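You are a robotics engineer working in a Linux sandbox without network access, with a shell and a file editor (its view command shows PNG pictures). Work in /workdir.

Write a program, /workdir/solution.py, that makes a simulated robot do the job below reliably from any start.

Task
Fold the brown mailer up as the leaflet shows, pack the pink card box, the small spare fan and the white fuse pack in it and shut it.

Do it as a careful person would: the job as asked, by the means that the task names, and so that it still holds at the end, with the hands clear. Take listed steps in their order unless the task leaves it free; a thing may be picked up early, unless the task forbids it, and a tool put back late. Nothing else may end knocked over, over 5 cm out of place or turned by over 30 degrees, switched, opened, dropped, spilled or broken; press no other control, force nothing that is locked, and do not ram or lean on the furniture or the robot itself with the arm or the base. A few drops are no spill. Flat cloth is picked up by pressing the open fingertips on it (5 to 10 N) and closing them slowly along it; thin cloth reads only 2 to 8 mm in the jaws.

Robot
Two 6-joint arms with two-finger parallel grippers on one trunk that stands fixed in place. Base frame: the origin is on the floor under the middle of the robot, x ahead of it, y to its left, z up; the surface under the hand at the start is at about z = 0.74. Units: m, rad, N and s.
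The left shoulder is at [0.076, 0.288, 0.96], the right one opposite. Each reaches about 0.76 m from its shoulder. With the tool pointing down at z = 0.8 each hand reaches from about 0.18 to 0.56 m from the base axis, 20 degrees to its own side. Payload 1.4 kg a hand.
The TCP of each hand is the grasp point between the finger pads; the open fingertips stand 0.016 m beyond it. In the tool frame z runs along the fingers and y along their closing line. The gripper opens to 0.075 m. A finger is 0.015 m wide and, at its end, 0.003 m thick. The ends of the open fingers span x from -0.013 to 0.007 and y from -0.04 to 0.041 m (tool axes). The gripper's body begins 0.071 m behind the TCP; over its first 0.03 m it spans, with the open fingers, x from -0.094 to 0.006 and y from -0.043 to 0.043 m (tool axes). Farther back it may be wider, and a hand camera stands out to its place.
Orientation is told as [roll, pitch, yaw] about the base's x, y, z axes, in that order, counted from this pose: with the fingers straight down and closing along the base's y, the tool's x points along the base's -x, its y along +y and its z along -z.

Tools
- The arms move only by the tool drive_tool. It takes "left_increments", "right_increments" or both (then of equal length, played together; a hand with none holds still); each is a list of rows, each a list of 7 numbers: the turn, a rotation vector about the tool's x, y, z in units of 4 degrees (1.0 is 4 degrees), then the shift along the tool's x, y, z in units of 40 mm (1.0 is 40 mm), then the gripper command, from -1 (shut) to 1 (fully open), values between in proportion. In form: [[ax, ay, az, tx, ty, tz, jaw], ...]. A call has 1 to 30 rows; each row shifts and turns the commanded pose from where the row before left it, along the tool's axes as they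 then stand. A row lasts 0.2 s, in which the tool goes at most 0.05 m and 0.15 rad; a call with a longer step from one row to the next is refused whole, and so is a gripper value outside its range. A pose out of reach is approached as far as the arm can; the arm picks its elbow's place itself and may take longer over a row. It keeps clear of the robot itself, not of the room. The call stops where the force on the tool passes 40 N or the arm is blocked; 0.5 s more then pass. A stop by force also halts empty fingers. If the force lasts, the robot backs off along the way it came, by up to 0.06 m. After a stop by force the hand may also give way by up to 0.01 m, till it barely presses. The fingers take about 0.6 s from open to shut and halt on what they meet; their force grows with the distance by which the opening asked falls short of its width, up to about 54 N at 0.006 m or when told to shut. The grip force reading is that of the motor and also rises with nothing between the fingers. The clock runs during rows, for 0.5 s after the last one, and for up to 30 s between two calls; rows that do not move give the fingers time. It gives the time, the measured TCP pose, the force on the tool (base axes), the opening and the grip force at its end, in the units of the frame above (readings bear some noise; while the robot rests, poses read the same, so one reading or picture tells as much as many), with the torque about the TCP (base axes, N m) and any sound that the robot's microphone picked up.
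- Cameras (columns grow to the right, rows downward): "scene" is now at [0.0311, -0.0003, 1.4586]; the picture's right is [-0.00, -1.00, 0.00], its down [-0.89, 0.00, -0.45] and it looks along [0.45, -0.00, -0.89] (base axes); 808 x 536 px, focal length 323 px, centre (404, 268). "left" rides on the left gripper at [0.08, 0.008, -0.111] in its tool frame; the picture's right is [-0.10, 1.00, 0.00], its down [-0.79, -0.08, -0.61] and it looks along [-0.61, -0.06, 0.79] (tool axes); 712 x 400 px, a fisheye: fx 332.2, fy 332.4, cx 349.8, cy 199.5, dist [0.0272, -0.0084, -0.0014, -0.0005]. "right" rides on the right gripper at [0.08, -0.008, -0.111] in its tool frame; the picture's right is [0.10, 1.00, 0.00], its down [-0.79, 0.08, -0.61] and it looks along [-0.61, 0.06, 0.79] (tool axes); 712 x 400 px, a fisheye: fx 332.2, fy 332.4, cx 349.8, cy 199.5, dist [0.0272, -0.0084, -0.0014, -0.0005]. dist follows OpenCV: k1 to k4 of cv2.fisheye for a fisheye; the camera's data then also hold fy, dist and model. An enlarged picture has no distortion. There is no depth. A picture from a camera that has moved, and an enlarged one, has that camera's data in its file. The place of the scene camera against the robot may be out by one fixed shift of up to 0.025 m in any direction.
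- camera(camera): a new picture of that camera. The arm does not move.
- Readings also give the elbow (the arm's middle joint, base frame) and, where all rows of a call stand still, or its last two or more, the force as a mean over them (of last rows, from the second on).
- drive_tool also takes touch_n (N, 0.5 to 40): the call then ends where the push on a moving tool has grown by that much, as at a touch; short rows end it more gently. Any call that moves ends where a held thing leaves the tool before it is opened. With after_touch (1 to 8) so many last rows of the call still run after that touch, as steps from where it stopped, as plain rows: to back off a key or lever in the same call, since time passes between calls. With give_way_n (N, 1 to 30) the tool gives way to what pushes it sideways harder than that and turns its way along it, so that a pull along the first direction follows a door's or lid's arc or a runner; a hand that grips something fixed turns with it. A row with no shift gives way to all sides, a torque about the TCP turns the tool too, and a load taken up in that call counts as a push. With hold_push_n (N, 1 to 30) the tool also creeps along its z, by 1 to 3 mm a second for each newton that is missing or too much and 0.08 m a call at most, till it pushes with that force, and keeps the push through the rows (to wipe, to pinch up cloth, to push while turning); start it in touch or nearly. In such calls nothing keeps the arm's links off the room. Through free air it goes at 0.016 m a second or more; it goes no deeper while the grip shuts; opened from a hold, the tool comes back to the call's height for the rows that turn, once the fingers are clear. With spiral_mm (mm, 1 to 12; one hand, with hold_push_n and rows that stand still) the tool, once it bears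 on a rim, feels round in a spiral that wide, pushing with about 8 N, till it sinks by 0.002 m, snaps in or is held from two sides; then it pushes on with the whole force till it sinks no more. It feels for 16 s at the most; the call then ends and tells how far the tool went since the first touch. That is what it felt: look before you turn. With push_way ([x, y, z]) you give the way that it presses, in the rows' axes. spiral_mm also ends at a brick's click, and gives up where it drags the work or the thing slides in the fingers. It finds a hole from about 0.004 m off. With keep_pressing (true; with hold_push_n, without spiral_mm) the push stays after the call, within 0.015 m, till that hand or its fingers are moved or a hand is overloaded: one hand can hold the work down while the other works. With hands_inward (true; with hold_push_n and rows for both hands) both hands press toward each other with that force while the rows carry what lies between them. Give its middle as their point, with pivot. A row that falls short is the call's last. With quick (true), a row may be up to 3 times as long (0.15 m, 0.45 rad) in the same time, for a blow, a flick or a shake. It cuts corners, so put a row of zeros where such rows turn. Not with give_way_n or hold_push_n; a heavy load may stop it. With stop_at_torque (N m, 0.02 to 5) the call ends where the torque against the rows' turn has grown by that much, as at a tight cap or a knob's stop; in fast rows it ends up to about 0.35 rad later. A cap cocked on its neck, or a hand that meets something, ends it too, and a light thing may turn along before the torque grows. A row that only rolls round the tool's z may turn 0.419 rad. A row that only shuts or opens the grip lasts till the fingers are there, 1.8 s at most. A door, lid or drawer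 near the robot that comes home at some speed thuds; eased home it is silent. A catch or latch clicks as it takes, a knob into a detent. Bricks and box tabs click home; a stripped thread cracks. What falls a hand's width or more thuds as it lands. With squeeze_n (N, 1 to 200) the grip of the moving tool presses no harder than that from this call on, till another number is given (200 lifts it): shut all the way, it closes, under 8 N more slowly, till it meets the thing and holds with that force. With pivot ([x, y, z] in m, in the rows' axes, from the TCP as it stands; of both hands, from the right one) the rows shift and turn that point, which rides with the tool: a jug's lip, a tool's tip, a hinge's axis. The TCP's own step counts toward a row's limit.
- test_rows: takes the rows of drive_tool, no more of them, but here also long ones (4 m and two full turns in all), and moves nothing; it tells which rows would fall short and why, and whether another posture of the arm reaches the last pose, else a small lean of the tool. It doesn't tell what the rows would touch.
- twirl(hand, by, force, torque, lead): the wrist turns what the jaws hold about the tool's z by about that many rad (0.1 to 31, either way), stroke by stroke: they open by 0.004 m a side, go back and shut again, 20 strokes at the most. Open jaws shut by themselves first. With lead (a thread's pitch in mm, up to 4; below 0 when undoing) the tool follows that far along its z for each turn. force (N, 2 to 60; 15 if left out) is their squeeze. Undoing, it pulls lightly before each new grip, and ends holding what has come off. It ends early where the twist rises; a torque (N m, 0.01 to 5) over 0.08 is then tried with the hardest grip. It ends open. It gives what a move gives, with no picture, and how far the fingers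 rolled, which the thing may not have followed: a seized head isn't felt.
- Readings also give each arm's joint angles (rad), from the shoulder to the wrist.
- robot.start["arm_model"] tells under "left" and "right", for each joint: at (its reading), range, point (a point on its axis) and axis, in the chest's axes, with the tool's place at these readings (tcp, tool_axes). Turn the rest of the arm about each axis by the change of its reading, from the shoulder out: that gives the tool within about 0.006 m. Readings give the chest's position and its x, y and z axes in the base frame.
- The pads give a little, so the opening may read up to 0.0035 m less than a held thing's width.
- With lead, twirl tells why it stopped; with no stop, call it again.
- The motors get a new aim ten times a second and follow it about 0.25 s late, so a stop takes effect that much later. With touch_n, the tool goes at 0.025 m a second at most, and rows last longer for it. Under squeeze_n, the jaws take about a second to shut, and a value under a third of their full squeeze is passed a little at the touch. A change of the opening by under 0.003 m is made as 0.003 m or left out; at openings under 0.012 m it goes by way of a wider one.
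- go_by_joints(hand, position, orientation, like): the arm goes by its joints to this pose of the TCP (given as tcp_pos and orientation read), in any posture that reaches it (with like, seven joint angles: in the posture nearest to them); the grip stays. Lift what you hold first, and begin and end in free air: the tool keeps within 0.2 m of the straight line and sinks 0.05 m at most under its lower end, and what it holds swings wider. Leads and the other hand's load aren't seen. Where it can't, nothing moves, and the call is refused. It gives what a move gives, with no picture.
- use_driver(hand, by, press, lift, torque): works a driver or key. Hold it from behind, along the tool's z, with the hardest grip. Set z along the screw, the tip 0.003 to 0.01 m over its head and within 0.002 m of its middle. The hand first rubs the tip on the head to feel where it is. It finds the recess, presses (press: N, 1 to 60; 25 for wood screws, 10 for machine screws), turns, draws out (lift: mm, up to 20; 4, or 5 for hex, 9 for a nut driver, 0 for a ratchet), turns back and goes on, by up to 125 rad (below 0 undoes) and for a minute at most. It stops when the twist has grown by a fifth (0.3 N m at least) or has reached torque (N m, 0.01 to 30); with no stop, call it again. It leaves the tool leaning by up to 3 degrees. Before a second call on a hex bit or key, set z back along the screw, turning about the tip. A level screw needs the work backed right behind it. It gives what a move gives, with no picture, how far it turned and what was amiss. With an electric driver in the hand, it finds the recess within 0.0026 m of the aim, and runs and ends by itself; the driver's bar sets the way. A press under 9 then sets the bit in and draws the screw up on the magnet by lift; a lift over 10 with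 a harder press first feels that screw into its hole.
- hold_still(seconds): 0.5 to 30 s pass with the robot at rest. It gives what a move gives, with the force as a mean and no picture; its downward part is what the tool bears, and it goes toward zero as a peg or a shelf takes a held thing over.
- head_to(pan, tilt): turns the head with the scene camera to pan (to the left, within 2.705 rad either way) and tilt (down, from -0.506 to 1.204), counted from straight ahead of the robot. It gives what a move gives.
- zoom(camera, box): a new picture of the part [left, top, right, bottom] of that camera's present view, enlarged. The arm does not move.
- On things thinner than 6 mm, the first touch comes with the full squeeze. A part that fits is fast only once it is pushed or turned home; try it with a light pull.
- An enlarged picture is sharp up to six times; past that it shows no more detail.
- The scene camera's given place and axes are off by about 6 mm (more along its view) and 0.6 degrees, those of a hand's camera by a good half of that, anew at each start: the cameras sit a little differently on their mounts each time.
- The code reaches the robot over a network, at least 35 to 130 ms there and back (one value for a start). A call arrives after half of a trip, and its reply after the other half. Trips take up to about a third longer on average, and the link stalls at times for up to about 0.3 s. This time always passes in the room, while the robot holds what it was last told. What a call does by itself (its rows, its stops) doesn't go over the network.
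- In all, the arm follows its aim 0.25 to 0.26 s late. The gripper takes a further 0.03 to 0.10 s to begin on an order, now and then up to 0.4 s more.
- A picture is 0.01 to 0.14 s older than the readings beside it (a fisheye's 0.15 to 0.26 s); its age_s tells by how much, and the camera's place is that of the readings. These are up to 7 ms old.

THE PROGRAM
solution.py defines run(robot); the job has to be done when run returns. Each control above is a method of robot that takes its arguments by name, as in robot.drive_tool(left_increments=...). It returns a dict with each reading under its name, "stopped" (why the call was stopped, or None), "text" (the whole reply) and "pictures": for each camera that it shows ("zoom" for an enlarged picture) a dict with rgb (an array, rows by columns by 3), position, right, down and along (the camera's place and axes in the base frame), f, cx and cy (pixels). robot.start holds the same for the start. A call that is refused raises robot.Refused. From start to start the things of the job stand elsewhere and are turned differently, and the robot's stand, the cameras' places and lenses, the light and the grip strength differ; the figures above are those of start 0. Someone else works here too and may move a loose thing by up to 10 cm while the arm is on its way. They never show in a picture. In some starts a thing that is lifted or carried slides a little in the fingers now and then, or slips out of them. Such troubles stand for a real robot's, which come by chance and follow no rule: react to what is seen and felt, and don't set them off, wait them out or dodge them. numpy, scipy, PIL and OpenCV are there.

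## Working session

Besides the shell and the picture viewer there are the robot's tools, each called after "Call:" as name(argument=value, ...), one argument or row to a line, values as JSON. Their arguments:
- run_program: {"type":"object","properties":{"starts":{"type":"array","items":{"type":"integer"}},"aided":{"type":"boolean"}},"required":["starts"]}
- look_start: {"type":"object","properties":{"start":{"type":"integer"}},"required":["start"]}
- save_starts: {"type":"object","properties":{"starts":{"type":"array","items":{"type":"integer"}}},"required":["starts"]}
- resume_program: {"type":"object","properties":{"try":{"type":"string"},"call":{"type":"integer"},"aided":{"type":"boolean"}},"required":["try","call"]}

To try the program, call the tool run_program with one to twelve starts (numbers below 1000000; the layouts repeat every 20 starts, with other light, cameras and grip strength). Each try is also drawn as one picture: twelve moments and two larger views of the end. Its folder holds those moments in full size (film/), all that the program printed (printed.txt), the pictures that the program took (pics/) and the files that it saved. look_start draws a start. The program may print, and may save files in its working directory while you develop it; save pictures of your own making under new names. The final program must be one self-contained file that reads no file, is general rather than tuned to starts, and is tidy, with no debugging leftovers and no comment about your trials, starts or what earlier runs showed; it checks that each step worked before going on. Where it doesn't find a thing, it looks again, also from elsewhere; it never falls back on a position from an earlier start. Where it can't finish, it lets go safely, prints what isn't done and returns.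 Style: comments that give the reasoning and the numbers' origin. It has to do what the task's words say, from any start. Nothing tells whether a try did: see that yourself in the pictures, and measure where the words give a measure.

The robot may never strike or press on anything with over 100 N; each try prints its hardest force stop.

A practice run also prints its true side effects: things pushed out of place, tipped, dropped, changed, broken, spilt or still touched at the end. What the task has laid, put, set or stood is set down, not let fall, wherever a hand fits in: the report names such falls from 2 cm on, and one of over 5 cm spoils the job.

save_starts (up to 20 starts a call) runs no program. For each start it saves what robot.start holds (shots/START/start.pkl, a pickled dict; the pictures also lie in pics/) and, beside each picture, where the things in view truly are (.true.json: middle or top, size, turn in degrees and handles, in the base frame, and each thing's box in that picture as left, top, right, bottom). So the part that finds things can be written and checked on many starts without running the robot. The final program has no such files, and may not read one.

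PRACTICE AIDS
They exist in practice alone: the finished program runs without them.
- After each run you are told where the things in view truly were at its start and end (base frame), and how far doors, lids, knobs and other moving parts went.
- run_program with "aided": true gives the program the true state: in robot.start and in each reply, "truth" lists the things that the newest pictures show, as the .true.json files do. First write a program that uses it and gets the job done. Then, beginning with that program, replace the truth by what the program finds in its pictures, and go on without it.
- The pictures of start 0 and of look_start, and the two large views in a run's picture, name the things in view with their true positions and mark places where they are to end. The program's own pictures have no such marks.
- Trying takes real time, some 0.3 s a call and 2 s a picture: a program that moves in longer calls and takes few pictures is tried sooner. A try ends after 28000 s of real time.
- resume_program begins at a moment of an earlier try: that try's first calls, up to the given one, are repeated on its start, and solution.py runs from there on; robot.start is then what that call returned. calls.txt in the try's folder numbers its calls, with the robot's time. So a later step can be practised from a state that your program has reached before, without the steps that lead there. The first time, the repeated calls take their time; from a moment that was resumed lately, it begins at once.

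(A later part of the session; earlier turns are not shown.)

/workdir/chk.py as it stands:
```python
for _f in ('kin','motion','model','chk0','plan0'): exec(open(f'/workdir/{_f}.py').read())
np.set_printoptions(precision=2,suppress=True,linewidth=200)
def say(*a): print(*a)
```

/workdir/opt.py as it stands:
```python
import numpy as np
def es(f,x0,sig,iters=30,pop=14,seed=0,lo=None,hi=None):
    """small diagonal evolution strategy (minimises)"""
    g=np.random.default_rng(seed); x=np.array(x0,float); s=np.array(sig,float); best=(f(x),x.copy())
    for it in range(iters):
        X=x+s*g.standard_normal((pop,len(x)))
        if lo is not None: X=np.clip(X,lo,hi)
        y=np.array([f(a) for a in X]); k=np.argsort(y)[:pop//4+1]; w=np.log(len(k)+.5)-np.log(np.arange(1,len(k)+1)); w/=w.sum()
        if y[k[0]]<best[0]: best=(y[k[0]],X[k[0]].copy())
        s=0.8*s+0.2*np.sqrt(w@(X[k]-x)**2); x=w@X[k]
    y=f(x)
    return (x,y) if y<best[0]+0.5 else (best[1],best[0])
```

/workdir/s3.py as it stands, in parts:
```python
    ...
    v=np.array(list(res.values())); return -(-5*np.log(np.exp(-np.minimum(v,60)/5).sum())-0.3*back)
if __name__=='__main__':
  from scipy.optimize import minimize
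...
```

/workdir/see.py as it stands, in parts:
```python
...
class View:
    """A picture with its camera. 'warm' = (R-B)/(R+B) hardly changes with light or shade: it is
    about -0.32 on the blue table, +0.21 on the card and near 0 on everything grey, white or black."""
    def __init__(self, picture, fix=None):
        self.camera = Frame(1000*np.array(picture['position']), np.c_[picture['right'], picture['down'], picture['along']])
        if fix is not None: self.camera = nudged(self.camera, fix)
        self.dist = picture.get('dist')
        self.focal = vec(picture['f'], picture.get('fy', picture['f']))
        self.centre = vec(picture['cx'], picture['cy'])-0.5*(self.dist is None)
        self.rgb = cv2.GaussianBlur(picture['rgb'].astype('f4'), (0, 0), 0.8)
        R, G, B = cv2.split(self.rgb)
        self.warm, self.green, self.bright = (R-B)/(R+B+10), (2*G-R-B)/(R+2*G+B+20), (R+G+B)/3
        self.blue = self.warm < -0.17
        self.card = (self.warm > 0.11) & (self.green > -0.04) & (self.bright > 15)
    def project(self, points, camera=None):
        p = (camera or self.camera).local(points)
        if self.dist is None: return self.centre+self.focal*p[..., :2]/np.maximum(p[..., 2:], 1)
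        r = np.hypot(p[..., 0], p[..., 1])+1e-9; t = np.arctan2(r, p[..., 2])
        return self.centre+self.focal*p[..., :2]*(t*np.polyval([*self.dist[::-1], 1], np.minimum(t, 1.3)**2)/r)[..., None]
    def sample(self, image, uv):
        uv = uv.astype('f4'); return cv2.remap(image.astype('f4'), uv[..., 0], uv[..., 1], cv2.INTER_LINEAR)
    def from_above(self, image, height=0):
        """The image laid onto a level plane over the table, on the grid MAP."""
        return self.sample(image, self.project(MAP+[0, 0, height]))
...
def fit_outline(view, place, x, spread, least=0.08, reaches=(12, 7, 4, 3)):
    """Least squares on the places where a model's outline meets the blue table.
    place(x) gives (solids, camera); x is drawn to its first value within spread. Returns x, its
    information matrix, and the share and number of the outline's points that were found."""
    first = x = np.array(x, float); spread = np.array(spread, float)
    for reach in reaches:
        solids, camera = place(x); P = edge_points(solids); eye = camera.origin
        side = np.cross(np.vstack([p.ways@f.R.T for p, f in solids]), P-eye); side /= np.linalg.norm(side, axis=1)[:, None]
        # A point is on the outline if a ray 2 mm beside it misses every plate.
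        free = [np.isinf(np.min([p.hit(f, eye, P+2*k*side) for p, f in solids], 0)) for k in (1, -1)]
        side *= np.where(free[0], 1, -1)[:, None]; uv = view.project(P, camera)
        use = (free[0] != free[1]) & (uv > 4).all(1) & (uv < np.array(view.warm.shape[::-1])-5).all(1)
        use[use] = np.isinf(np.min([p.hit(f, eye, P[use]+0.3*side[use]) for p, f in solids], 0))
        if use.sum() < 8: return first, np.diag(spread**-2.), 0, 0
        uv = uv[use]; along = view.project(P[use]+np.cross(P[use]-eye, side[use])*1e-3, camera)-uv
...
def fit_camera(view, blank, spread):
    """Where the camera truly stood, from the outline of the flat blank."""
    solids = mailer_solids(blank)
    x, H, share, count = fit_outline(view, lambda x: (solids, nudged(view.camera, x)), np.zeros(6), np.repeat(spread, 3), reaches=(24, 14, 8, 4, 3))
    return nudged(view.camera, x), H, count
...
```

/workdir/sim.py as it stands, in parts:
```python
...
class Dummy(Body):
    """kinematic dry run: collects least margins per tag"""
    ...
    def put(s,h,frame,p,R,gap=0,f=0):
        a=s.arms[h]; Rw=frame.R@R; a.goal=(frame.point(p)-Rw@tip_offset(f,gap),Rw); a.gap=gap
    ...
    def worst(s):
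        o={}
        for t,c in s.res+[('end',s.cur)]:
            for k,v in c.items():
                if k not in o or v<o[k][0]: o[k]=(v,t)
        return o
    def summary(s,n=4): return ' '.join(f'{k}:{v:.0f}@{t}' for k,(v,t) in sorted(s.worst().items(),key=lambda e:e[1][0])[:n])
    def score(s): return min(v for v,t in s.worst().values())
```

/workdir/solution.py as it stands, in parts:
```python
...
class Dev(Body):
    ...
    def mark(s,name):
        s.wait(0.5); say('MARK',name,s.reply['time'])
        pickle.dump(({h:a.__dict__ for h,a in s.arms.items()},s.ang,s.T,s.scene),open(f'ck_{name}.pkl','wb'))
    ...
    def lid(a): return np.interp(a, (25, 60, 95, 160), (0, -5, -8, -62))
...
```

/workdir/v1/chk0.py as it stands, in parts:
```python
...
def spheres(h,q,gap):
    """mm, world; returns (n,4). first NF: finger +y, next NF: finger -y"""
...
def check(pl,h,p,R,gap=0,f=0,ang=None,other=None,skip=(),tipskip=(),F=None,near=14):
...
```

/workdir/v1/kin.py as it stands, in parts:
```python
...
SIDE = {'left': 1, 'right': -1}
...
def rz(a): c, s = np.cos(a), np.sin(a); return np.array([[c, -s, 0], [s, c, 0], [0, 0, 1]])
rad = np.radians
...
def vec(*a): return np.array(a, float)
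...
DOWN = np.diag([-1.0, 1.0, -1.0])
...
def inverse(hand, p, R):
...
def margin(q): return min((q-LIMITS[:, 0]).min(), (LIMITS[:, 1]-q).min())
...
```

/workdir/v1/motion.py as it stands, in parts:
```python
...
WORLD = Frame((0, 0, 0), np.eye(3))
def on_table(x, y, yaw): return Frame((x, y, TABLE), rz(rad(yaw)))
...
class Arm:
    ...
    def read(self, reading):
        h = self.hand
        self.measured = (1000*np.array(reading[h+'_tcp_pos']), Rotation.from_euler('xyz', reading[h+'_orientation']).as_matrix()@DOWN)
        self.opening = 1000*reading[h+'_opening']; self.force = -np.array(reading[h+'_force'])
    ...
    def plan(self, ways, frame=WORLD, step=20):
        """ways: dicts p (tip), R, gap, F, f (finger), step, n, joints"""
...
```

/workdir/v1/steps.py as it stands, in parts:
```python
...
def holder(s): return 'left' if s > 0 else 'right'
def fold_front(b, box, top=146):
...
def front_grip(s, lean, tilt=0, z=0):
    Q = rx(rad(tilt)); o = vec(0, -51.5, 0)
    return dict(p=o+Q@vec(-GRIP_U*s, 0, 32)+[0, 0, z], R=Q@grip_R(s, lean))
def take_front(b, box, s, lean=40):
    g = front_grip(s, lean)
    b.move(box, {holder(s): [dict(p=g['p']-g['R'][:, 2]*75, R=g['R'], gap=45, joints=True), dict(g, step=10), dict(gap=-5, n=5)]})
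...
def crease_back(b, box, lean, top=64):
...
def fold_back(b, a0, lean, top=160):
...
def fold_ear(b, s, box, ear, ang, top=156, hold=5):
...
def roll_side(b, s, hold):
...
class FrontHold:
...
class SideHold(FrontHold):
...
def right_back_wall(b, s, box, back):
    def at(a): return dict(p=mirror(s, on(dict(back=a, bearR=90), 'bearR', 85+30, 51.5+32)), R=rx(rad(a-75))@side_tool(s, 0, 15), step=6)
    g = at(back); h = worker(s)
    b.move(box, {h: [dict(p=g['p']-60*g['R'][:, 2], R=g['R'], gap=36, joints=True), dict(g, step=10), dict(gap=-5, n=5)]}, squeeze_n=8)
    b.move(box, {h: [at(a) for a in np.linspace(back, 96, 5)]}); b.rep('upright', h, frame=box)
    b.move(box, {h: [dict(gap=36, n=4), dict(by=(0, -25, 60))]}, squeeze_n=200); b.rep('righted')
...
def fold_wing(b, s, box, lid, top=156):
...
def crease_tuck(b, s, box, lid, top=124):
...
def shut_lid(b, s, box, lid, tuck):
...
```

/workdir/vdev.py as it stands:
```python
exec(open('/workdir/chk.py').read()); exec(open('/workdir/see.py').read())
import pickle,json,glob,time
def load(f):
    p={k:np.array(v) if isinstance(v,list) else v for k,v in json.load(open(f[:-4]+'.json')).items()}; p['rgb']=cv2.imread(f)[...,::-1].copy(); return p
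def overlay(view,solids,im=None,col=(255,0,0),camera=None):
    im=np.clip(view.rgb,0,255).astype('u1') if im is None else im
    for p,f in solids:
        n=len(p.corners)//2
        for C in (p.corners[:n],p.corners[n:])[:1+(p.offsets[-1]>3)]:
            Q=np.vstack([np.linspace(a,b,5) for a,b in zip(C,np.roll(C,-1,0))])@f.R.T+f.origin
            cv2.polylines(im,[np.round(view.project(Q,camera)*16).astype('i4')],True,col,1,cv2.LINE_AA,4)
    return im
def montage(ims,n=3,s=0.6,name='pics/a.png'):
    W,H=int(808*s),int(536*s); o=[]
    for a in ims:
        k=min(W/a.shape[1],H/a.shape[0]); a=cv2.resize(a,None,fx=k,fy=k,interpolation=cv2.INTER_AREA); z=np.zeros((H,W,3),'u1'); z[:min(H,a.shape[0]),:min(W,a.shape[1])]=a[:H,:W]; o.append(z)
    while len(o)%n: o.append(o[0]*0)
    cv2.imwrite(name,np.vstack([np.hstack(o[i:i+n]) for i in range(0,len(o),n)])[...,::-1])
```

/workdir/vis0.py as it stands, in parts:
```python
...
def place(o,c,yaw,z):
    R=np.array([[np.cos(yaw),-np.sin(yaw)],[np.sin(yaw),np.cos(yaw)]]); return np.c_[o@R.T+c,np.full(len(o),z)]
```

```bash
cd /workdir && cat > s4.py <<'E'
from sim import *
from opt import es
import sys,time
exec(open('pack.py').read())
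class D2(Dummy):
    def move(s,frame,ways,step=20,**o):
        ways=dict(ways)
        for h,w in ways.items():
            if w[0].get('joints'):
                a=s.arms[h]; e=a.plan([dict(w[0],joints=False,n=1)],frame)[-1]; a.goal=e[:2]; a.gap=e[2]; ways[h]=[dict(w[0],joints=False,n=1)]+w[1:]
        Dummy.move(s,frame,ways,step,**o)
        for h in ways:
            a=s.arms[h]; q=inverse(h,*a.goal)
            if margin(q)>-.2: S=spheres(h,q,0); s.far=max(s.far,(S[:,0]+S[:,3]-0.25*(S[:,2]-740)).max())
    def park(s,*hs):
        for h in hs or SIDE: s.put(h,WORLD,(250,420*SIDE[h],934),DOWN)
def travel(b,h,frame,goal): b.move(frame,{h:[dict(goal,joints=True)]})
def hold(b,P,s,lean): g=front_grip(s,lean); b.put(holder(s),P,g['p'],g['R'])
def st_front(b,P,k): fold_front(b,P); b.park('right'); take_front(b,P,1,k[0])
def st_crease(b,P,k): hold(b,P,1,k[0]); crease_back(b,P,k[0])
def st_back(b,P,k): hold(b,P,1,k[0]); b.wait=lambda t:0; b.move(P,{'left':[front_grip(1,k[0])]}); fold_back(b,24,k[0])
def st_right(b,P,k):
    hold(b,P,1,k[0]); b.move(P,{'left':[front_grip(1,k[0],5)]}); ang=dict(front=85,back=85,lid=-12)
    fold_ear(b,1,P,'bear',ang); fold_ear(b,1,P,'fear',ang); right_back_wall(b,1,P,78); roll_side(b,1,FrontHold(b,k[0])); SideHold(b,1,P)
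def st_left(b,P,k):
    H=SideHold(b,1,P); ang=dict(front=85,back=85,lid=-12)
    fold_ear(b,-1,P,'bear',ang); fold_ear(b,-1,P,'fear',ang); roll_side(b,-1,H)
def st_wing(b,P,k): take_front(b,P,1,k[0]); fold_wing(b,1,P,-17)
def st_close(b,P,k): b.box=P; take_front(b,P,1,k[0]); b.park('left'); crease_tuck(b,1,P,-17); shut_lid(b,1,P,12,69)
ST=dict(front=(st_front,(372,0,-90)),crease=(st_crease,(392,0,-105)),back=(st_back,(420,55,-127)),right=(st_right,(455,30,-100)),left=(st_left,(450,-30,-80)),wing=(st_wing,(450,10,-108)),close=(st_close,(460,0,-131)))
def ev(name,x,y,yaw,lean=20,every=4):
    b=D2(every); b.far=0; b.park(); P=on_table(x,y,yaw); b.box=P; ST[name][0](b,P,[lean]); w=b.worst(); w.pop('tablel',0); w.pop('tabler',0)
    return w,b.far
def show(w,n=4): return ' '.join(f'{k}:{v:.0f}@{t}' for k,(v,t) in sorted(w.items(),key=lambda e:e[1][0])[:n])
if __name__=='__main__':
  for n,(f,P) in ST.items():
    t=time.time(); w,far=ev(n,*P); print(n,P,show(w),round(far),round(time.time()-t,2))
E
python3 s4.py
```

```text
front (372, 0, -90) jr:19@top standr:35@top jl:47@front hands:49@top 471 0.11
crease (392, 0, -105) jl:16@beta jr:18@beta hands:84@beta standr:93@lowered 583 0.07
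back (420, 55, -127) jl:10@lid pinched jr:11@lid pinched hands:68@back 160 f1.0 lag0 standr:93@lid pinched 625 0.18
right (455, 30, -100) hands:17@ready 0.0 jr:19@bear top standr:23@fear top jl:40@lifted 597 0.33
left (450, -30, -80) standl:18@fear top jl:19@bear top hands:29@ready 0.0 jr:59@bear top 592 0.28
wing (450, 10, -108) jr:19@wing 30 f1.5 lag-0 jl:32@wing 30 f1.5 lag-0 hands:43@wing 156 f1.5 lag0 standr:80@wing 510 0.22
close (460, 0, -131) jl:10@tuck pinched jr:11@tuck 124 standr:23@lid (36, 50) standl:93@tuck pinched 542 0.27
```

```bash
cd /workdir && cat > s5.py <<'E'
from s4 import *
XS=dict(front=(322,372,422,472),crease=(360,392,420,445,470),back=(385,420,445,470),right=(420,455,475,495),left=(420,450,475),wing=(450,475),close=(445,460,480))
for n in sys.argv[1:]:
  for x in XS[n]:
    P=ST[n][1]
    def f(k):
        if n=='front' and abs(k[1]+90)>8: return 1e3
        w,far=ev(n,x,k[0],k[1],k[2],5); v=np.array([v*(1.5 if kk[0]=='j' else 1) for kk,(v,t) in w.items()]); return 5*np.log(np.exp(-np.minimum(v,45)/5).sum())+0.01*abs(k[0]-P[1])+0.03*abs(k[1]-P[2])+0.03*abs(k[2]-20)
    k,y=es(f,[P[1],P[2],20],[35,8,8],iters=9,pop=10,lo=[-200,-180,0],hi=[200,0,45]); w,far=ev(n,x,*k)
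    print(n,x,np.round(k),show(w),round(far),flush=True)
E
(python3 s5.py front crease back wing > o1.txt &  python3 s5.py right left close > o2.txt; wait); cat o1.txt o2.txt
```

```text
front 322 [ -8. -82.  18.] standr:-1@top jr:19@top jl:46@front hands:49@top 393
front 372 [  2. -92.  20.] jr:19@top standr:33@top jl:46@front hands:49@top 478
front 422 [ -2. -89.  17.] jr:19@top jl:44@end hands:49@top standr:85@top 519
front 472 [ -3. -89.  19.] jr:19@top jl:40@front hands:49@top standr:93@top 572
crease 360 [   5. -105.   37.] jr:19@lowered jl:28@beta standr:93@lowered hands:107@beta 549
crease 392 [  -8. -106.   42.] jr:19@beta jl:24@beta standr:93@lowered hands:109@beta 582
crease 420 [ -43. -109.   41.] jl:12@beta jr:14@beta standr:93@lowered hands:109@beta 605
crease 445 [  26. -114.   33.] jl:-13@beta jr:-10@beta standr:93@lowered hands:104@lowered 614
crease 470 [   8. -114.   31.] jl:-98@beta jr:-96@beta standr:93@lowered hands:134@lowered 560
back 385 [  23. -134.    0.] jr:13@lid pinched jl:21@lid pinched hands:39@back 160 f1.0 lag0 standr:43@back 160 f1.0 lag0 546
back 420 [  -6. -134.    0.] jr:13@lid pinched jl:21@lid pinched hands:39@back 160 f1.0 lag-0 standr:77@back 160 f1.0 lag-0 585
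back 445 [  11. -135.    0.] jr:13@lid pinched jl:16@lid pinched hands:39@back 160 f1.0 lag-0 standr:93@lid pinched 604
back 470 [ -24. -139.    0.] jl:13@lid pinched jr:13@lid pinched hands:39@back 160 f1.0 lag0 standr:93@lid pinched 604
wing 450 [   1. -111.   21.] jr:19@wing 30 f1.5 lag-0 jl:30@wing 30 f1.5 lag-0 hands:48@wing 156 f1.5 lag0 standr:69@wing 497
wing 475 [   9. -109.   21.] jr:19@wing 30 f1.5 lag-0 jl:27@wing 30 f1.5 lag-0 hands:48@wing 156 f1.5 lag0 standr:93@wing 30 f1.5 lag-0 530
right 420 [ 17. -89.  29.] jr:17@bear top jl:26@lifted standr:30@fear top hands:45@ready 0.0 620
right 455 [ 81. -93.  28.] jr:19@bear top jl:31@lifted hands:43@ready 0.0 standr:48@fear top 628
right 475 [  46. -101.   32.] jr:19@bear top jl:38@on finger standr:41@fear top hands:45@ready 0.0 612
right 495 [  28. -102.   28.] jr:19@bear top jl:39@on finger hands:42@ready 0.0 standr:56@fear top 626
left 420 [-136.  -92.   36.] jl:19@bear top hands:30@ready 0.0 standl:32@fear top jr:49@lifted 611
left 450 [-125.  -86.   15.] jl:19@bear top hands:33@ready 0.0 standl:40@fear top jr:61@lifted 615
left 475 [-99. -82.  10.] jl:19@bear top hands:34@ready 0.0 standl:50@fear top jr:61@bear top 621
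   CLOSE right -39 -41 1
   CLOSE right -43 -45 1
   CLOSE right -21 -23 1
   CLOSE right -325 25 2
   CLOSE right -278 25 2
   CLOSE right -156 -158 1
   CLOSE right -148 -150 1
   CLOSE right -680 -94 1
   CLOSE right -280 -82 2
close 445 [   8. -133.    0.] jr:11@tuck 124 standr:18@lid (36, 50) jl:19@tuck pinched standl:93@tuck pinched 519
   CLOSE right -636 -18 1
   CLOSE right -278 25 2
   CLOSE right -664 -67 1
   CLOSE right -273 -39 2
   CLOSE right -282 -284 1
   CLOSE right -222 -224 1
   CLOSE right -677 -89 1
   CLOSE right -279 -78 2
   CLOSE right -638 25 1
   CLOSE right -270 25 2
   CLOSE right -630 -9 1
   CLOSE right -278 25 2
   CLOSE right -690 -103 1
   CLOSE right -288 -106 2
   CLOSE right -25 -27 1
   CLOSE right -51 -53 1
   CLOSE right -3 -5 1
   CLOSE right -19 -21 1
   CLOSE right -665 -68 1
   CLOSE right -284 -39 2
   CLOSE right -252 -254 1
   CLOSE right -287 -50 2
close 460 [  19. -131.    0.] jr:13@tuck 124 jl:19@tuck pinched standr:24@lid (36, 50) standl:93@tuck pinched 541
   CLOSE right -672 -4 1
   CLOSE right -275 25 1
   CLOSE right -697 -51 1
   CLOSE right -278 -34 2
   CLOSE right -116 -118 1
   CLOSE right -91 -93 1
   CLOSE right -623 25 1
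   CLOSE right -279 25 2
   CLOSE right -702 -97 1
   CLOSE right -274 -102 2
   CLOSE right -661 25 1
   CLOSE right -273 25 2
   CLOSE right -637 25 1
   CLOSE right -276 25 1
   CLOSE right -708 -71 1
   CLOSE right -273 -69 2
   CLOSE right -674 -83 1
   CLOSE right -280 -65 1
   CLOSE right -41 -43 1
   CLOSE right -48 -50 1
   CLOSE right -210 -212 1
   CLOSE right -225 -227 1
   CLOSE right -286 25 2
   CLOSE right -291 25 1
   CLOSE right -77 -79 1
   CLOSE right -81 -83 1
   CLOSE right -235 -237 1
   CLOSE right -282 -3 2
   CLOSE right -654 -28 1
   CLOSE right -286 25 2
   CLOSE right -113 -115 1
   CLOSE right -75 -77 1
   CLOSE right -647 -48 1
   CLOSE right -278 25 2
   CLOSE right -675 -60 1
   CLOSE right -283 -36 2
   CLOSE right -665 -68 1
   CLOSE right -271 -44 2
close 480 [   6. -134.    0.] jr:14@lid (36, 50) jl:17@tuck pinched standr:43@lid (36, 50) standl:93@tuck pinched 553
```

```bash
cd /workdir && grep -h NOTE runs/*/log.txt | cut -c1-330 | sed 's/[0-9.]\+/N/g' | sort | uniq -c | sort -rn | head -20; grep -h "pinched" runs/04[0-9]*/log.txt runs/05*/log.txt runs/03*/log.txt| cut -c1-60 | head -30; python3 - <<'E'
import pickle,json,glob
st=pickle.load(open('shots/7/start.pkl','rb')); print([k for k in st]); print({k:v for k,v in st['pictures']['left'].items() if k!='rgb'}); print(st['left_opening'])
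E
cat runs/049_start7/pics/167_zoom.json
```

```text
      6    NOTE stopped in row N (right hand): the held thing left the tool; the commanded pose is now the measured one
      5    NOTE heard: click
      2 NOTE right hand out of reach, approached as far as the arm can: row N (row N: the arm would meet the robot's body; short by N m and N rad)
      1    NOTE stops so far: N stopped in row N (left hand): the arm was blocked; the commanded pose is now the measured one
      1    NOTE stopped in row N (left hand): the held thing left the tool; the commanded pose is now the measured one
      1    NOTE right hand out of reach, approached as far as the arm can: row N (row N: the arm would meet the other arm; short by N m and N rad)
      1    NOTE heard: thud, thud, thud
pinched r[89,4,17] g9 F[2,-2,-2] M=(449,27,1,-100.0,0) fearR
pinched l[-90,-1,11] g0 F[-3,-2,1] 
pinched r[89,5,16] g9 F[5,-3,-1] M=(448,28,0,-100.0,0) fearR
pinched 6.2 r[84,15,16] g18 F[2,1,1] M=(450,28,0,-99.0,0) fe
pinched 54.7 r[86,21,10] g8 F[2,3,-4] M=(454,30,1,-97.0,0) i
pinched 54.9 r[87,19,7] g8 F[-2,6,-26] fearR=90 innerR=110 t
pinched 54.8 l[-69,41,24] g3 F[-8,-2,1] innerL=19 fearL=94 t
pinched 22.1 r[88,4,16] g9 F[4,-4,0] fearR=90 innerR=111 top
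pinched 21.7 r[88,4,16] g9 F[3,-2,0] 
pinched 12.5 r[88,5,16] g9 F[4,-4,0] innerR=111 topR=69 bear
pinched 11.6 l[-79,2,17] g17 F[-1,-1,0] topR=82 innerL=95 to
pinched 20.1 l[-84,2,17] g9 F[-3,0,0] innerL=111 fearL=90 to
tuck pinched r[72,83,131] g2 F[-2,1,-1] M=(431,-10,6,-140.0,
pinched 10.0 l[-78,3,19] g22 F[-1,-1,0] M=(450,-31,1,-80.0,0
pinched 16.0 l[-79,3,20] g19 F[-1,-1,-1] innerL=86 topL=81
pinched 26.3 l[-84,3,20] g9 F[-2,-2,0] M=(450,-31,0,-80.0,0)
tuck pinched r[49,73,179] g2 F[0,-2,-3] M=(437,-14,1,-136.0,
tuck pinched r[48,88,176] g2 F[0,-1,-4] M=(439,-12,1,-136.0,
tuck pinched r[26,88,176] g2 F[-1,0,-2] M=(439,-12,1,-136.0,
tuck pinched r[26,87,177] g2 F[-1,0,-2] M=(439,-12,1,-136.0,
tuck pinched r[26,89,172] g2 F[-1,1,-2] M=(455,-1,1,-131.0,0
pinched l[-46,-54,32] g2 F[3,1,-2] M=(389,-28,0,-83.0,0) fro
pinched l[-48,-53,30] g2 F[0,0,-1] M=(390,-29,1,-84.0,0) fro
lid pinched r[62,164,56] g2 F[1,-2,0] M=(400,53,0,-127.0,0) 
pinched l[-46,-54,31] g2 F[2,1,-1] front=90
lid pinched r[62,166,54] g2 F[0,-3,-1] M=(402,54,0,-127.0,0)
pinched l[-48,-54,29] g2 F[2,1,-1] M=(390,-29,1,-84.0,0) fro
lid pinched r[62,164,57] g2 F[0,-3,0] M=(399,53,1,-128.0,0) 
pinched r[92,6,34] g8 F[3,-3,-3] l[-45,-51,28] g2 F[1,0,0] M
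pinched r[87,-1,27] g0 F[2,-2,1] l[-55,-57,30] g2 F[1,-4,-7]
['stopped', 'text', 'time', 'left_tcp_pos', 'left_orientation', 'left_force', 'left_ft_torque', 'left_opening', 'left_gripper_force', 'left_joint angles', 'left_elbow', 'right_tcp_pos', 'right_orientation', 'right_force', 'right_ft_torque', 'right_opening', 'right_gripper_force', 'right_joint angles', 'right_elbow', 'chest position', 'chest axes', 'head pan, tilt', 'pictures', 'arm_model']
{'position': array([0.2064, 0.4298, 1.086 ]), 'right': array([0.0956, 0.9954, 0.0042]), 'down': array([ 0.7941, -0.0788,  0.6026]), 'along': array([ 0.6002, -0.0543, -0.798 ]), 'f': 332.2, 'cx': 349.8, 'cy': 199.5, 'fy': 332.4, 'dist': array([ 0.0272, -0.0084, -0.0014, -0.0005]), 'model': 'fisheye', 'age_s': 0.222}
0.0752
{"position": [0.0257, -0.0165, 1.4559], "right": [-0.2248, -0.9744, 0.0], "down": [-0.8836, 0.2038, -0.4215], "along": [0.4107, -0.0947, -0.9068], "f": 1336.8, "cx": 550.0, "cy": 455.8, "age_s": 0.056}
```

```bash
cd /workdir && cat > t_.py <<'E'
from vdev import *
LAY=pickle.load(open('lay.pkl','rb')); ims=[]
for s in (0,2,4,8,9,11,12,14,18,19):
    st=pickle.load(open(f'shots/{s}/start.pkl','rb')); v=View(st['pictures']['scene']); v.camera=fit_camera(v,LAY[s]['blank'],(15,0.01))[0]; o=f'{s} table {np.median(v.bright[v.blue]):.0f} card {np.median(v.bright[v.card]):.0f} {np.median(v.warm[v.card]):.2f} {np.median(v.green[v.card]):.2f}'
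    for n,(x,y,yaw) in LAY[s]['items'].items():
        L,W={'p':(70,45),'s':(50,50),'w':(55,32)}[n[0]]; g=np.stack(np.meshgrid(np.linspace(-L/2+3,L/2-3,15),np.linspace(-W/2+3,W/2-3,15),[16]),-1)[:,:,0]; uv=v.project(g@rz(rad(yaw)).T+[x,y,740])
        o+=f' | {n[0]} '+' '.join(str(np.round(np.percentile(v.sample(im,uv),(15,50,85))*k).astype(int)) for im,k in ((v.warm,100),(v.green,100),(v.bright,1)))
    print(o)
print(margin(inverse('left',vec(200,470,976),DOWN)),margin(inverse('left',vec(250,420,950),DOWN)),margin(inverse('left',vec(220,500,976),rz(.8)@DOWN)))
E
python3 t_.py; ls runs/056_start7/pics
```

```text
0 table 102 card 140 0.25 0.02 | p [ 4 10 14] [-10  -7   0] [178 207 221] | s [-14   0   6] [-1  0  1] [ 19  39 102] | w [0 1 3] [0 0 1] [209 230 247]
2 table 85 card 124 0.20 0.03 | p [ 1 10 12] [-11  -9  -1] [148 168 181] | s [-7 -2 -1] [0 1 1] [28 54 61] | w [-1  0  1] [1 1 2] [157 186 206]
4 table 86 card 134 0.19 0.02 | p [ 1 10 12] [-12 -10  -1] [146 168 186] | s [-17  -5   0] [-2  0  2] [ 14  38 101] | w [-2  0  1] [1 1 2] [ 36 171 203]
8 table 90 card 132 0.18 0.02 | p [-3  6 10] [-11  -9  -2] [143 171 184] | s [-21  -7  -3] [-2  0  1] [16 39 82] | w [-3 -1 -1] [0 1 1] [166 200 231]
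9 table 77 card 117 0.22 0.02 | p [ 4 12 14] [-12 -10  -2] [133 147 164] | s [-23  -5   2] [-1  0  2] [14 31 83] | w [-1  2  3] [1 1 1] [160 177 195]
11 table 84 card 138 0.17 0.02 | p [-2  5  9] [-11  -8  -2] [165 184 198] | s [-22 -10  -3] [-2 -1  1] [19 37 87] | w [-6 -2 -1] [0 1 1] [171 192 216]
12 table 99 card 147 0.18 0.03 | p [-1  6  9] [-9 -7 -1] [159 188 202] | s [-13  -5  -1] [-1  1  1] [17 42 76] | w [-4 -2 -1] [1 1 1] [168 202 228]
14 table 104 card 148 0.19 0.02 | p [-1  7 10] [-10  -9   0] [164 203 208] | s [-15  -4   0] [-2  0  1] [11 33 84] | w [-1  0  0] [0 0 1] [182 217 241]
18 table 82 card 123 0.19 0.02 | p [-2 -1 -1] [0 1 1] [28 34 43] | s [-13  -3   0] [-1  1  1] [ 23  51 133] | w [-2 -1  1] [0 1 1] [ 64  92 199]
19 table 83 card 130 0.22 0.02 | p [ 2 10 13] [-11  -9  -1] [148 171 185] | s [-19  -4   2] [-1  0  1] [ 18  32 100] | w [1 2 4] [1 1 1] [ 35 130 207]
0.2322835247582653 0.33890531991170425 0.2299893139785445
172_zoom.json
172_zoom.png
178_zoom.json
178_zoom.png
179_scene.json
179_scene.png
184_scene.json
184_scene.png
186_right.json
186_right.png
190_right.json
190_right.png
196_zoom.json
196_zoom.png
198_left.json
198_left.png
202_left.json
202_left.png
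208_zoom.json
208_zoom.png
210_right.json
210_right.png
214_right.json
214_right.png
220_zoom.json
220_zoom.png
```

```bash
cd /workdir && python3 - <<'E'
from vdev import *
f=sorted(glob.glob('runs/056_start7/pics/*.png')); montage([cv2.imread(x)[...,::-1] for x in f if '000_' not in x][:12],3,0.7)
E
```

```text
(no output)
```

View /workdir/pics/a.png

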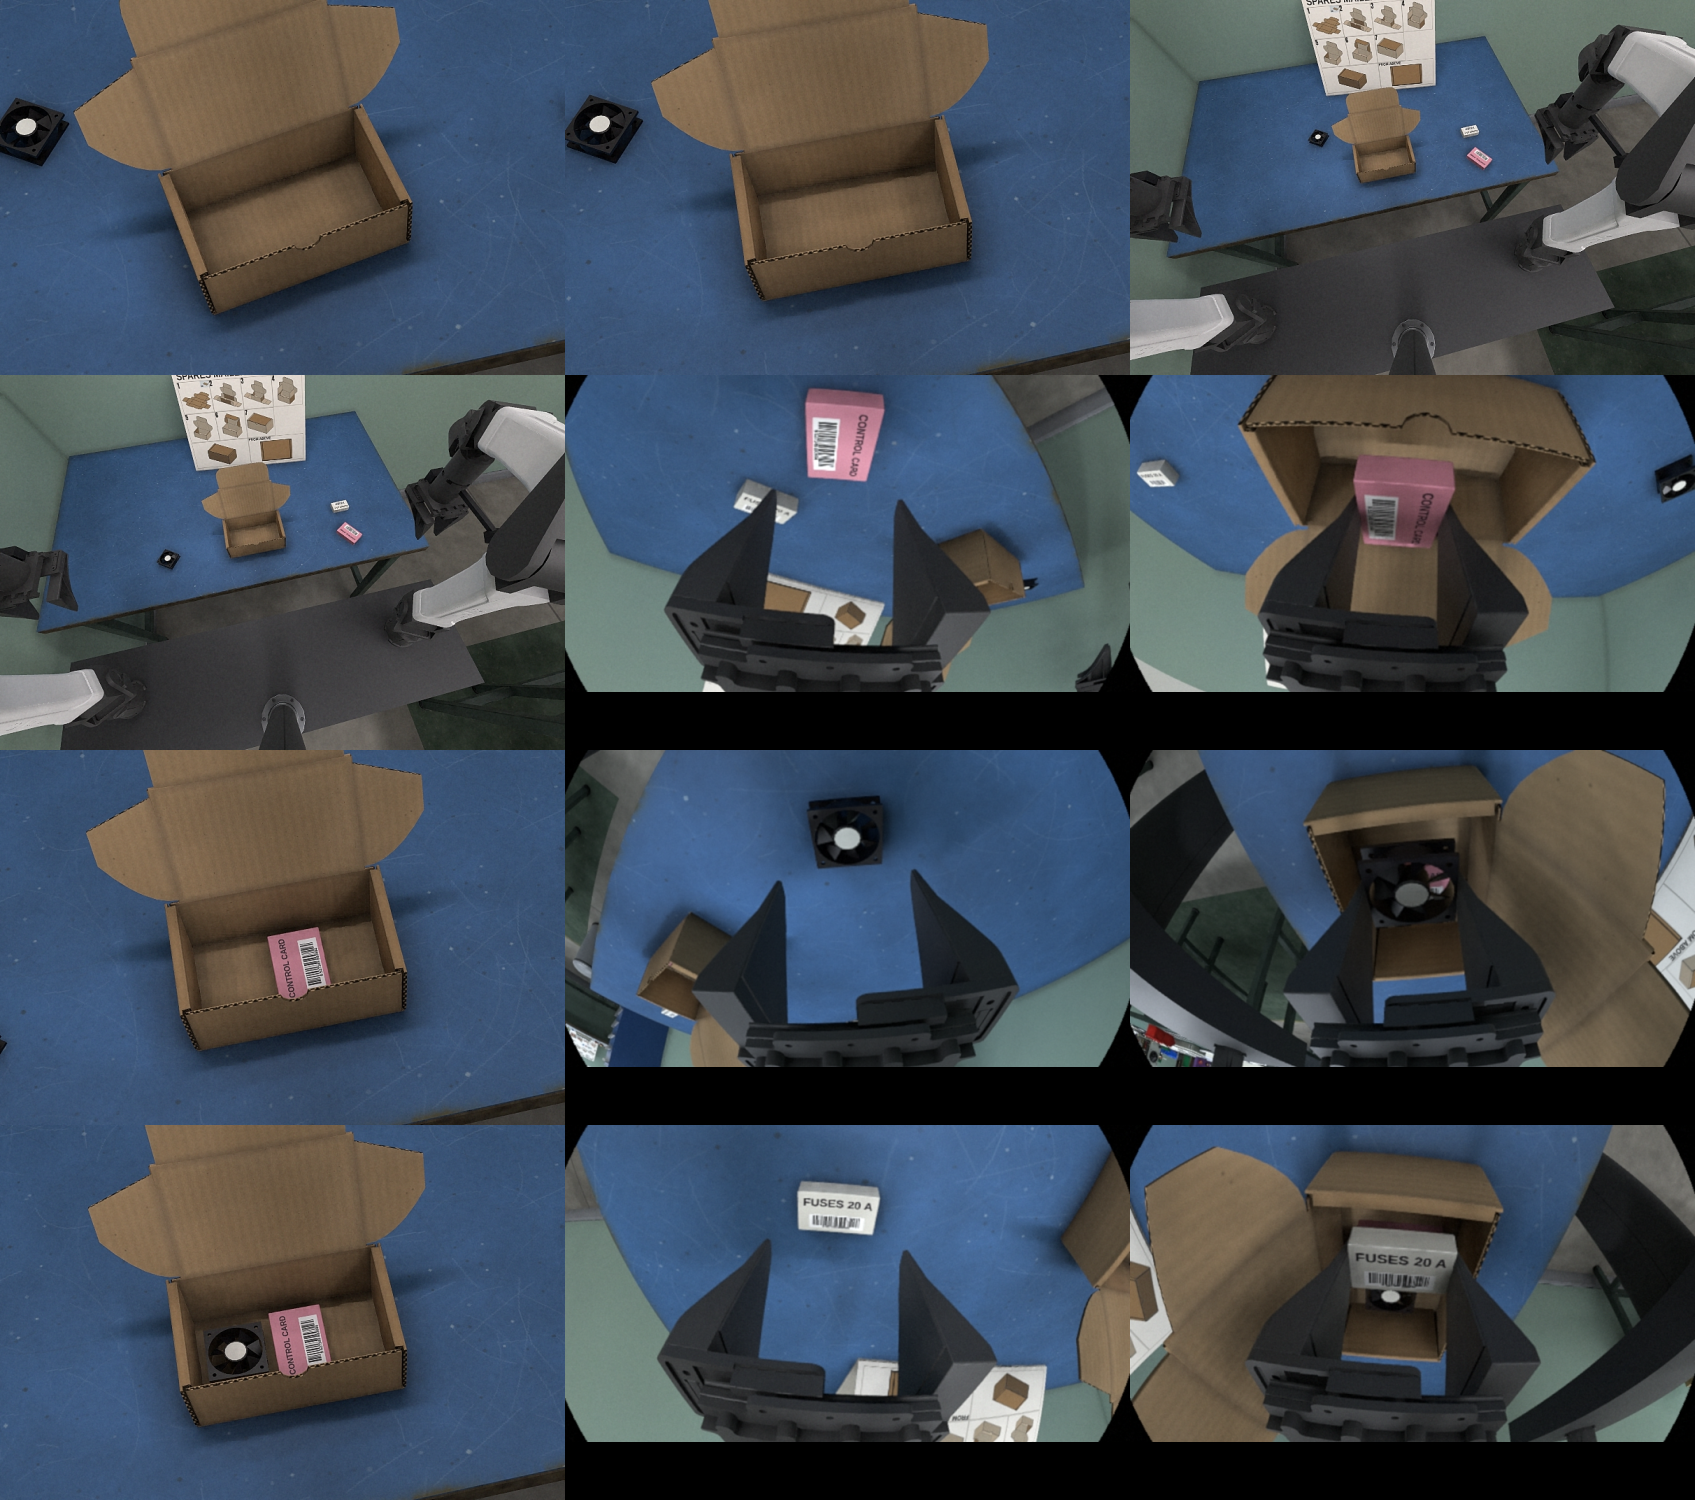

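```bash
mkdir -p /workdir/src && cd /workdir/src && cat > p1_kin.py <<'E'
"""Folds the brown mailer, packs the card box, the fan and the fuse pack in it and shuts it.

Lengths are in mm, forces in N and angles in degrees; only joint angles and rotation vectors are
in rad. The mailer's frame lies on the table under the middle of its base: u runs to the right as
seen from the front wall, v toward the lid.

Two facts shape nearly every step. The arms are soft and their readings are off by about 10 mm, so
they are first calibrated against the flat blank, and forces are set by commanding the deflection
that goes with them. And a crease springs back: held at an angle A it comes to rest near
0.65 (A - 11), so whatever has to stand upright by itself is first folded to 145 or more.
"""
import itertools
import re

import cv2
import numpy as np
from scipy.optimize import least_squares, nnls
from scipy.spatial.transform import Rotation

SIDE = {'left': 1, 'right': -1}
TABLE = 740.0


class Trouble(Exception):
    """A step did not go as it should. Whoever catches this lets go, looks and tries again."""


# ---------------------------------------------------------------------------------------- geometry

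rad = np.radians


def vec(*a):
    return np.array(a, float)


def sind(a):
    return np.sin(rad(a))


def cosd(a):
    return np.cos(rad(a))


def wrap(a, period=360):
    return (a + period/2) % period - period/2


def turn(v):
    return cv2.Rodrigues(np.asarray(v, float))[0]


def rotvec(R):
    return Rotation.from_matrix(R).as_rotvec()


def rx(a):
    return turn((rad(a), 0, 0))


def ry(a):
    return turn((0, rad(a), 0))


def rz(a):
    return turn((0, 0, rad(a)))


def axes(z, x=None, y=None):
    """A tool's orientation from the way its fingers point and, roughly, one more of its axes."""
    z = vec(*z)/np.linalg.norm(z)
    x = np.cross(y, z) if x is None else vec(*x)
    x -= z*(x @ z)
    x /= np.linalg.norm(x)
    return np.c_[x, np.cross(z, x), z]


def leaning(bearing, lean, roll=0):
    """A tool whose hand leans from the vertical toward that bearing; at roll 0 its camera is on that side."""
    return rz(bearing) @ ry(lean) @ np.diag([1., -1, -1]) @ rz(roll)


class Frame:
    def __init__(self, origin, R):
        self.origin, self.R = vec(*origin), R

    def point(self, p):
        return self.origin + np.asarray(p, float) @ self.R.T

    def local(self, p):
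        return (p - self.origin) @ self.R

    def nudged(self, by):
        return Frame(self.origin + by[:3], turn(by[3:]) @ self.R)

    def nudge_to(self, other):
        return np.r_[other.origin - self.origin, rotvec(other.R @ self.R.T)]

    def times(self, other):
        return Frame(self.point(other.origin), self.R @ other.R)

    def inverted(self):
        return Frame(-self.origin @ self.R, self.R.T)


def on_table(x, y, yaw):
    return Frame((x, y, TABLE), rz(yaw))


def flat_pose(frame):
    return vec(*frame.origin[:2], np.degrees(np.arctan2(frame.R[1, 0], frame.R[0, 0])))


WORLD = Frame((0, 0, 0), np.eye(3))
UP = vec(0, 0, 1)


# -------------------------------------------------------------------------------------- kinematics
# The robot's arm model in closed form: a turn about the vertical, three pitches, a yaw and a roll.

DOWN = np.diag([-1., 1, -1])
FLANGE = np.array([[0, 0, 1.], [0, 1, 0], [-1, 0, 0]])
WRIST = vec(44, 0, 166.3)  # from the wrist's centre to the TCP, in tool axes
# The joints' ranges; the elbow is kept from stretching out beyond 0.5.
LIMITS = np.array([(-2.5831, 3.0194), (-1.5359, 2.0595), (0.5, 3.0543),
                   (-1.5359, 1.5359), (0.0349, 3.1067), (-2.0595, 2.0595)])


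def shoulder(hand):
    return vec(60, 300*SIDE[hand], 960)


def chain(hand, q):
    """The TCP's place and axes, and for each joint a point on its axis and that axis."""
    s, a = SIDE[hand], np.degrees(q)
    base = rz(-s*a[0])
    upper, fore, link = (base @ ry(pitch) for pitch in np.cumsum(a[1:4]) - (0, 90, 90))
    knuckle = link @ rz(s*(a[4] - 90))
    R = knuckle @ rx(-s*a[5]) @ FLANGE
    P = np.cumsum([shoulder(hand), 20*base[:, 0], 264*upper[:, 2], fore @ (245, 0, 60), 74*link[:, 0], (0, 0, 0)], 0)
    return P[5] + R @ WRIST, R, P, np.array([-s*UP, *[base[:, 1]]*3, s*link[:, 2], -s*knuckle[:, 0]])


def forward(hand, q):
    return chain(hand, q)[:2]


def inverse(hand, p, R):
    """The joint angles for a TCP pose; beyond reach, the elbow's lies outside its range."""
    s, w = SIDE[hand], p - R @ WRIST - shoulder(hand)
    bearing = np.arctan2(w[1], w[0])
    M = turn(-bearing*UP) @ R @ FLANGE.T
    pitch = (np.arctan2(-M[2, 0], M[0, 0]) + np.pi/2) % (2*np.pi) - np.pi/2
    yaw = np.arcsin(np.clip(M[1, 0], -1, 1))
    roll = (turn((0, pitch, 0)) @ turn(yaw*UP)).T @ M[:, 1]
    r, z = np.hypot(w[0], w[1]) - 20 - 74*np.cos(pitch), w[2] + 74*np.sin(pitch)
    upper, fore = 264, np.hypot(245, 60)
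    cos_bend = (r*r + z*z - upper**2 - fore**2)/(2*upper*fore)
    bend = np.arccos(np.clip(cos_bend, -1, 1))
    q2 = np.arctan2(r, z) - np.arctan2(fore*np.sin(bend), upper + fore*np.cos(bend))
    q3 = bend + np.arctan2(60, 245) if cos_bend <= 1 else -cos_bend
    return vec(-s*bearing, q2, q3, pitch - q2 - q3 + np.pi/2, np.pi/2 + s*yaw, -s*np.arctan2(roll[2], roll[1]))


def margin(q):
    return min((q - LIMITS[:, 0]).min(), (LIMITS[:, 1] - q).min())


def reach(hand, tip, R):
    """How far (rad) the joints stay from their limits with the fingertips at that place."""
    return margin(inverse(hand, tip - 16*R[:, 2], R))


def weight_load(hand, q):
    """The torque of the arm's weight on each joint, as a share of its usual size. The masses (kg) are estimates."""
    _, R, P, A = chain(hand, q)
    centres = np.vstack([(P[1:4] + P[2:5])/2, P[4] + R @ (0, 0, 10), P[4] + R @ (8, 0, 85)])
    moments = np.cross(centres[None] - P[:, None], -9.81e-3*UP)*vec(1.4, 1.0, 0.45, 0.4, 0.75)[:, None]
    return np.triu(np.einsum('jkd,jd->jk', moments, A), -1).sum(1)/(1, 6, 5, 1.5, 0.5, 0.1)


E
cat > p2_model.py <<'E'
# ------------------------------------------------------------------------------------------ shapes

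class Plate:
    """A convex polygon with a thickness: a panel of the mailer, a thing to pack, a piece of furniture."""

    def __init__(self, polygon, thickness, spacing=4.0):
        xy = cv2.convexHull(np.array(polygon, 'f4'))[:, 0].astype(float)
        n, h, d = len(xy), thickness/2, np.roll(xy, -1, 0) - xy
        self.corners = np.vstack([np.c_[xy, np.full(n, w)] for w in (-h, h)])
        outward = np.c_[d[:, 1], -d[:, 0], np.zeros(n)]/np.linalg.norm(d, axis=1)[:, None]
        self.normals, self.offsets = np.vstack([outward, UP, -UP]), np.r_[(outward[:, :2]*xy).sum(1), h, h]
        edges = [(k + i, k + (i + 1) % n) for k in (0, n) for i in range(n)] + [(i, n + i) for i in range(n)]
        points, ways = [], []
        for a, b in self.corners[edges]:
            length = np.linalg.norm(b - a)
            count = int((length - 1)/spacing)
            points += [a + (b - a)*(k + 0.5)/count for k in range(count)]
            ways += [(b - a)/length]*count
        self.points, self.ways = np.array(points), np.array(ways)

    def distance(self, frame, points):
        """From each point to the plate; a little too small off its corners."""
        return (frame.local(points) @ self.normals.T - self.offsets).max(1)

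    def hit(self, frame, eye, points):
        """Whether the ray from the eye through each point meets the plate."""
        eye = frame.local(eye)
        slope = (frame.local(points) - eye) @ self.normals.T
        t = (self.offsets - self.normals @ eye)/np.where(abs(slope) < 1e-9, 1e-9, slope)
        return np.where(slope < 0, t, 0).max(1) < np.where(slope >= 0, t, np.inf).min(1)


def rectangle(length, width):
    return np.array([(-1, -1), (1, -1), (1, 1), (-1, 1)])*(length/2, width/2)


def block(x0, x1, z0, z1):
    """Furniture, as wide as the whole workplace."""
    return Plate(rectangle(x1 - x0, 1500), z1 - z0, 500), Frame(((x0 + x1)/2, 0, (z0 + z1)/2), np.eye(3))


STAND = block(-200, 162, 0, 890)  # the cabinet that carries the arms
CARD = 2.8


def mailer_panels():
    """Each panel's parent, a point on its crease, the crease's axis and its shape, as measured on the flat blank."""
    def both(half):
        return half + [(-u, v) for u, v in half]

    panels = {}

    def add(name, parent, point, outline):
        axis = np.cross((*np.sign(point), 0), UP)
        panels[name] = (parent, vec(*point, 0), axis, Plate(outline, CARD))

    add('base', None, (0, 0), both([(88.2, -51.5), (88.2, 51.5)]))
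    add('front', 'base', (0, -51.5), both([(86, -51.5), (86, -115)]))
    add('back', 'base', (0, 51.5), both([(86, 51.5), (86, 114.4)]))
    add('lid', 'back', (0, 114.4), both([(78, 114.4), (78, 214.1)]))
    add('tuck', 'lid', (0, 214.1), both([(73, 214.1)] + [(53 + 20*cosd(a), 250.5 + 20*sind(a))
                                                         for a in np.linspace(0, 90, 5)]))
    ear = [(85, 54.8), (129.7, 55.2), (133.2, 59), (133.2, 97), (109.5, 111.3), (85, 113)]
    wing = [(77, 117.5), (89, 119.3), (99.5, 124), (116, 139), (131.7, 160.5), (131.7, 190), (77, 208)]
    for end, s in (('R', 1), ('L', -1)):
        for name, parent, outline in (
                ('front_ear', 'front', [(u, -v) for u, v in ear]), ('back_ear', 'back', ear), ('wing', 'lid', wing),
                ('outer', 'base', [(88.2, -53.3), (151.3, -53.3), (151.3, 53.3), (88.2, 53.3)]),
                ('top', 'outer' + end, [(151.3, -51), (158.1, -51), (158.1, 51), (151.3, 51)]),
                ('inner', 'top' + end, [(158.1, -49), (220.3, -46.3), (220.3, 46.3), (158.1, 49)])):
            add(name + end, parent, (s*outline[0][0], 0), [(s*u, v) for u, v in outline])
    return panels


PANELS = mailer_panels()


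def panel_frames(angles):
    """For each panel, what takes a point of the flat blank (u, v, w off its mid-plane) to its folded place."""
    frames = {'base': Frame(CARD/2*UP, np.eye(3))}
    for name, (parent, point, axis, _) in list(PANELS.items())[1:]:
        R = turn(axis*rad(angles.get(name, 0)))
        frames[name] = frames[parent].times(Frame(point - R @ point, R))
    return frames


def panel(name, **angles):
    return panel_frames(angles)[name]


def mailer_solids(state):
    """state holds x, y, yaw and the angle of every crease that is not flat."""
    box = on_table(state['x'], state['y'], state['yaw'])
    return [(PANELS[name][3], box.times(frame)) for name, frame in panel_frames(state).items()]


class Item:
    """A thing to pack. The jaws span it along its x or y ('spans', as bearings of the camera's side).

    Its place in the tray is at 'u', with the hand's camera toward 'bearing' and one of the 'leans';
    with these the fingers and the camera clear the walls, the lid and the things already packed.
    """
    HEIGHT = 16

    def __init__(self, name, colour, size, spans, u, bearing, leans):
        self.name, self.colour, self.size, self.spans = name, colour, size, spans
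        self.u, self.bearing, self.leans = u, bearing, leans
        self.plate = Plate(rectangle(*size), self.HEIGHT, 2.0)
        self.radius = np.hypot(*size)/2
        self.pose = None  # x, y and yaw, while it is known and on the table

    def width(self, span):
        return self.size[span % 180 == 0]

    def solid(self, pose=None):
        x, y, yaw = self.pose if pose is None else pose
        return self.plate, Frame((x, y, TABLE + self.HEIGHT/2), rz(yaw))


def things_to_pack():
    return [Item('pink card box', 'pink', (70, 45), (0, 180), 9, -90, (27,)),
            Item('small spare fan', 'black', (50, 50), (0, 90, 180, 270), -45, 180, (-15, 0, 10)),
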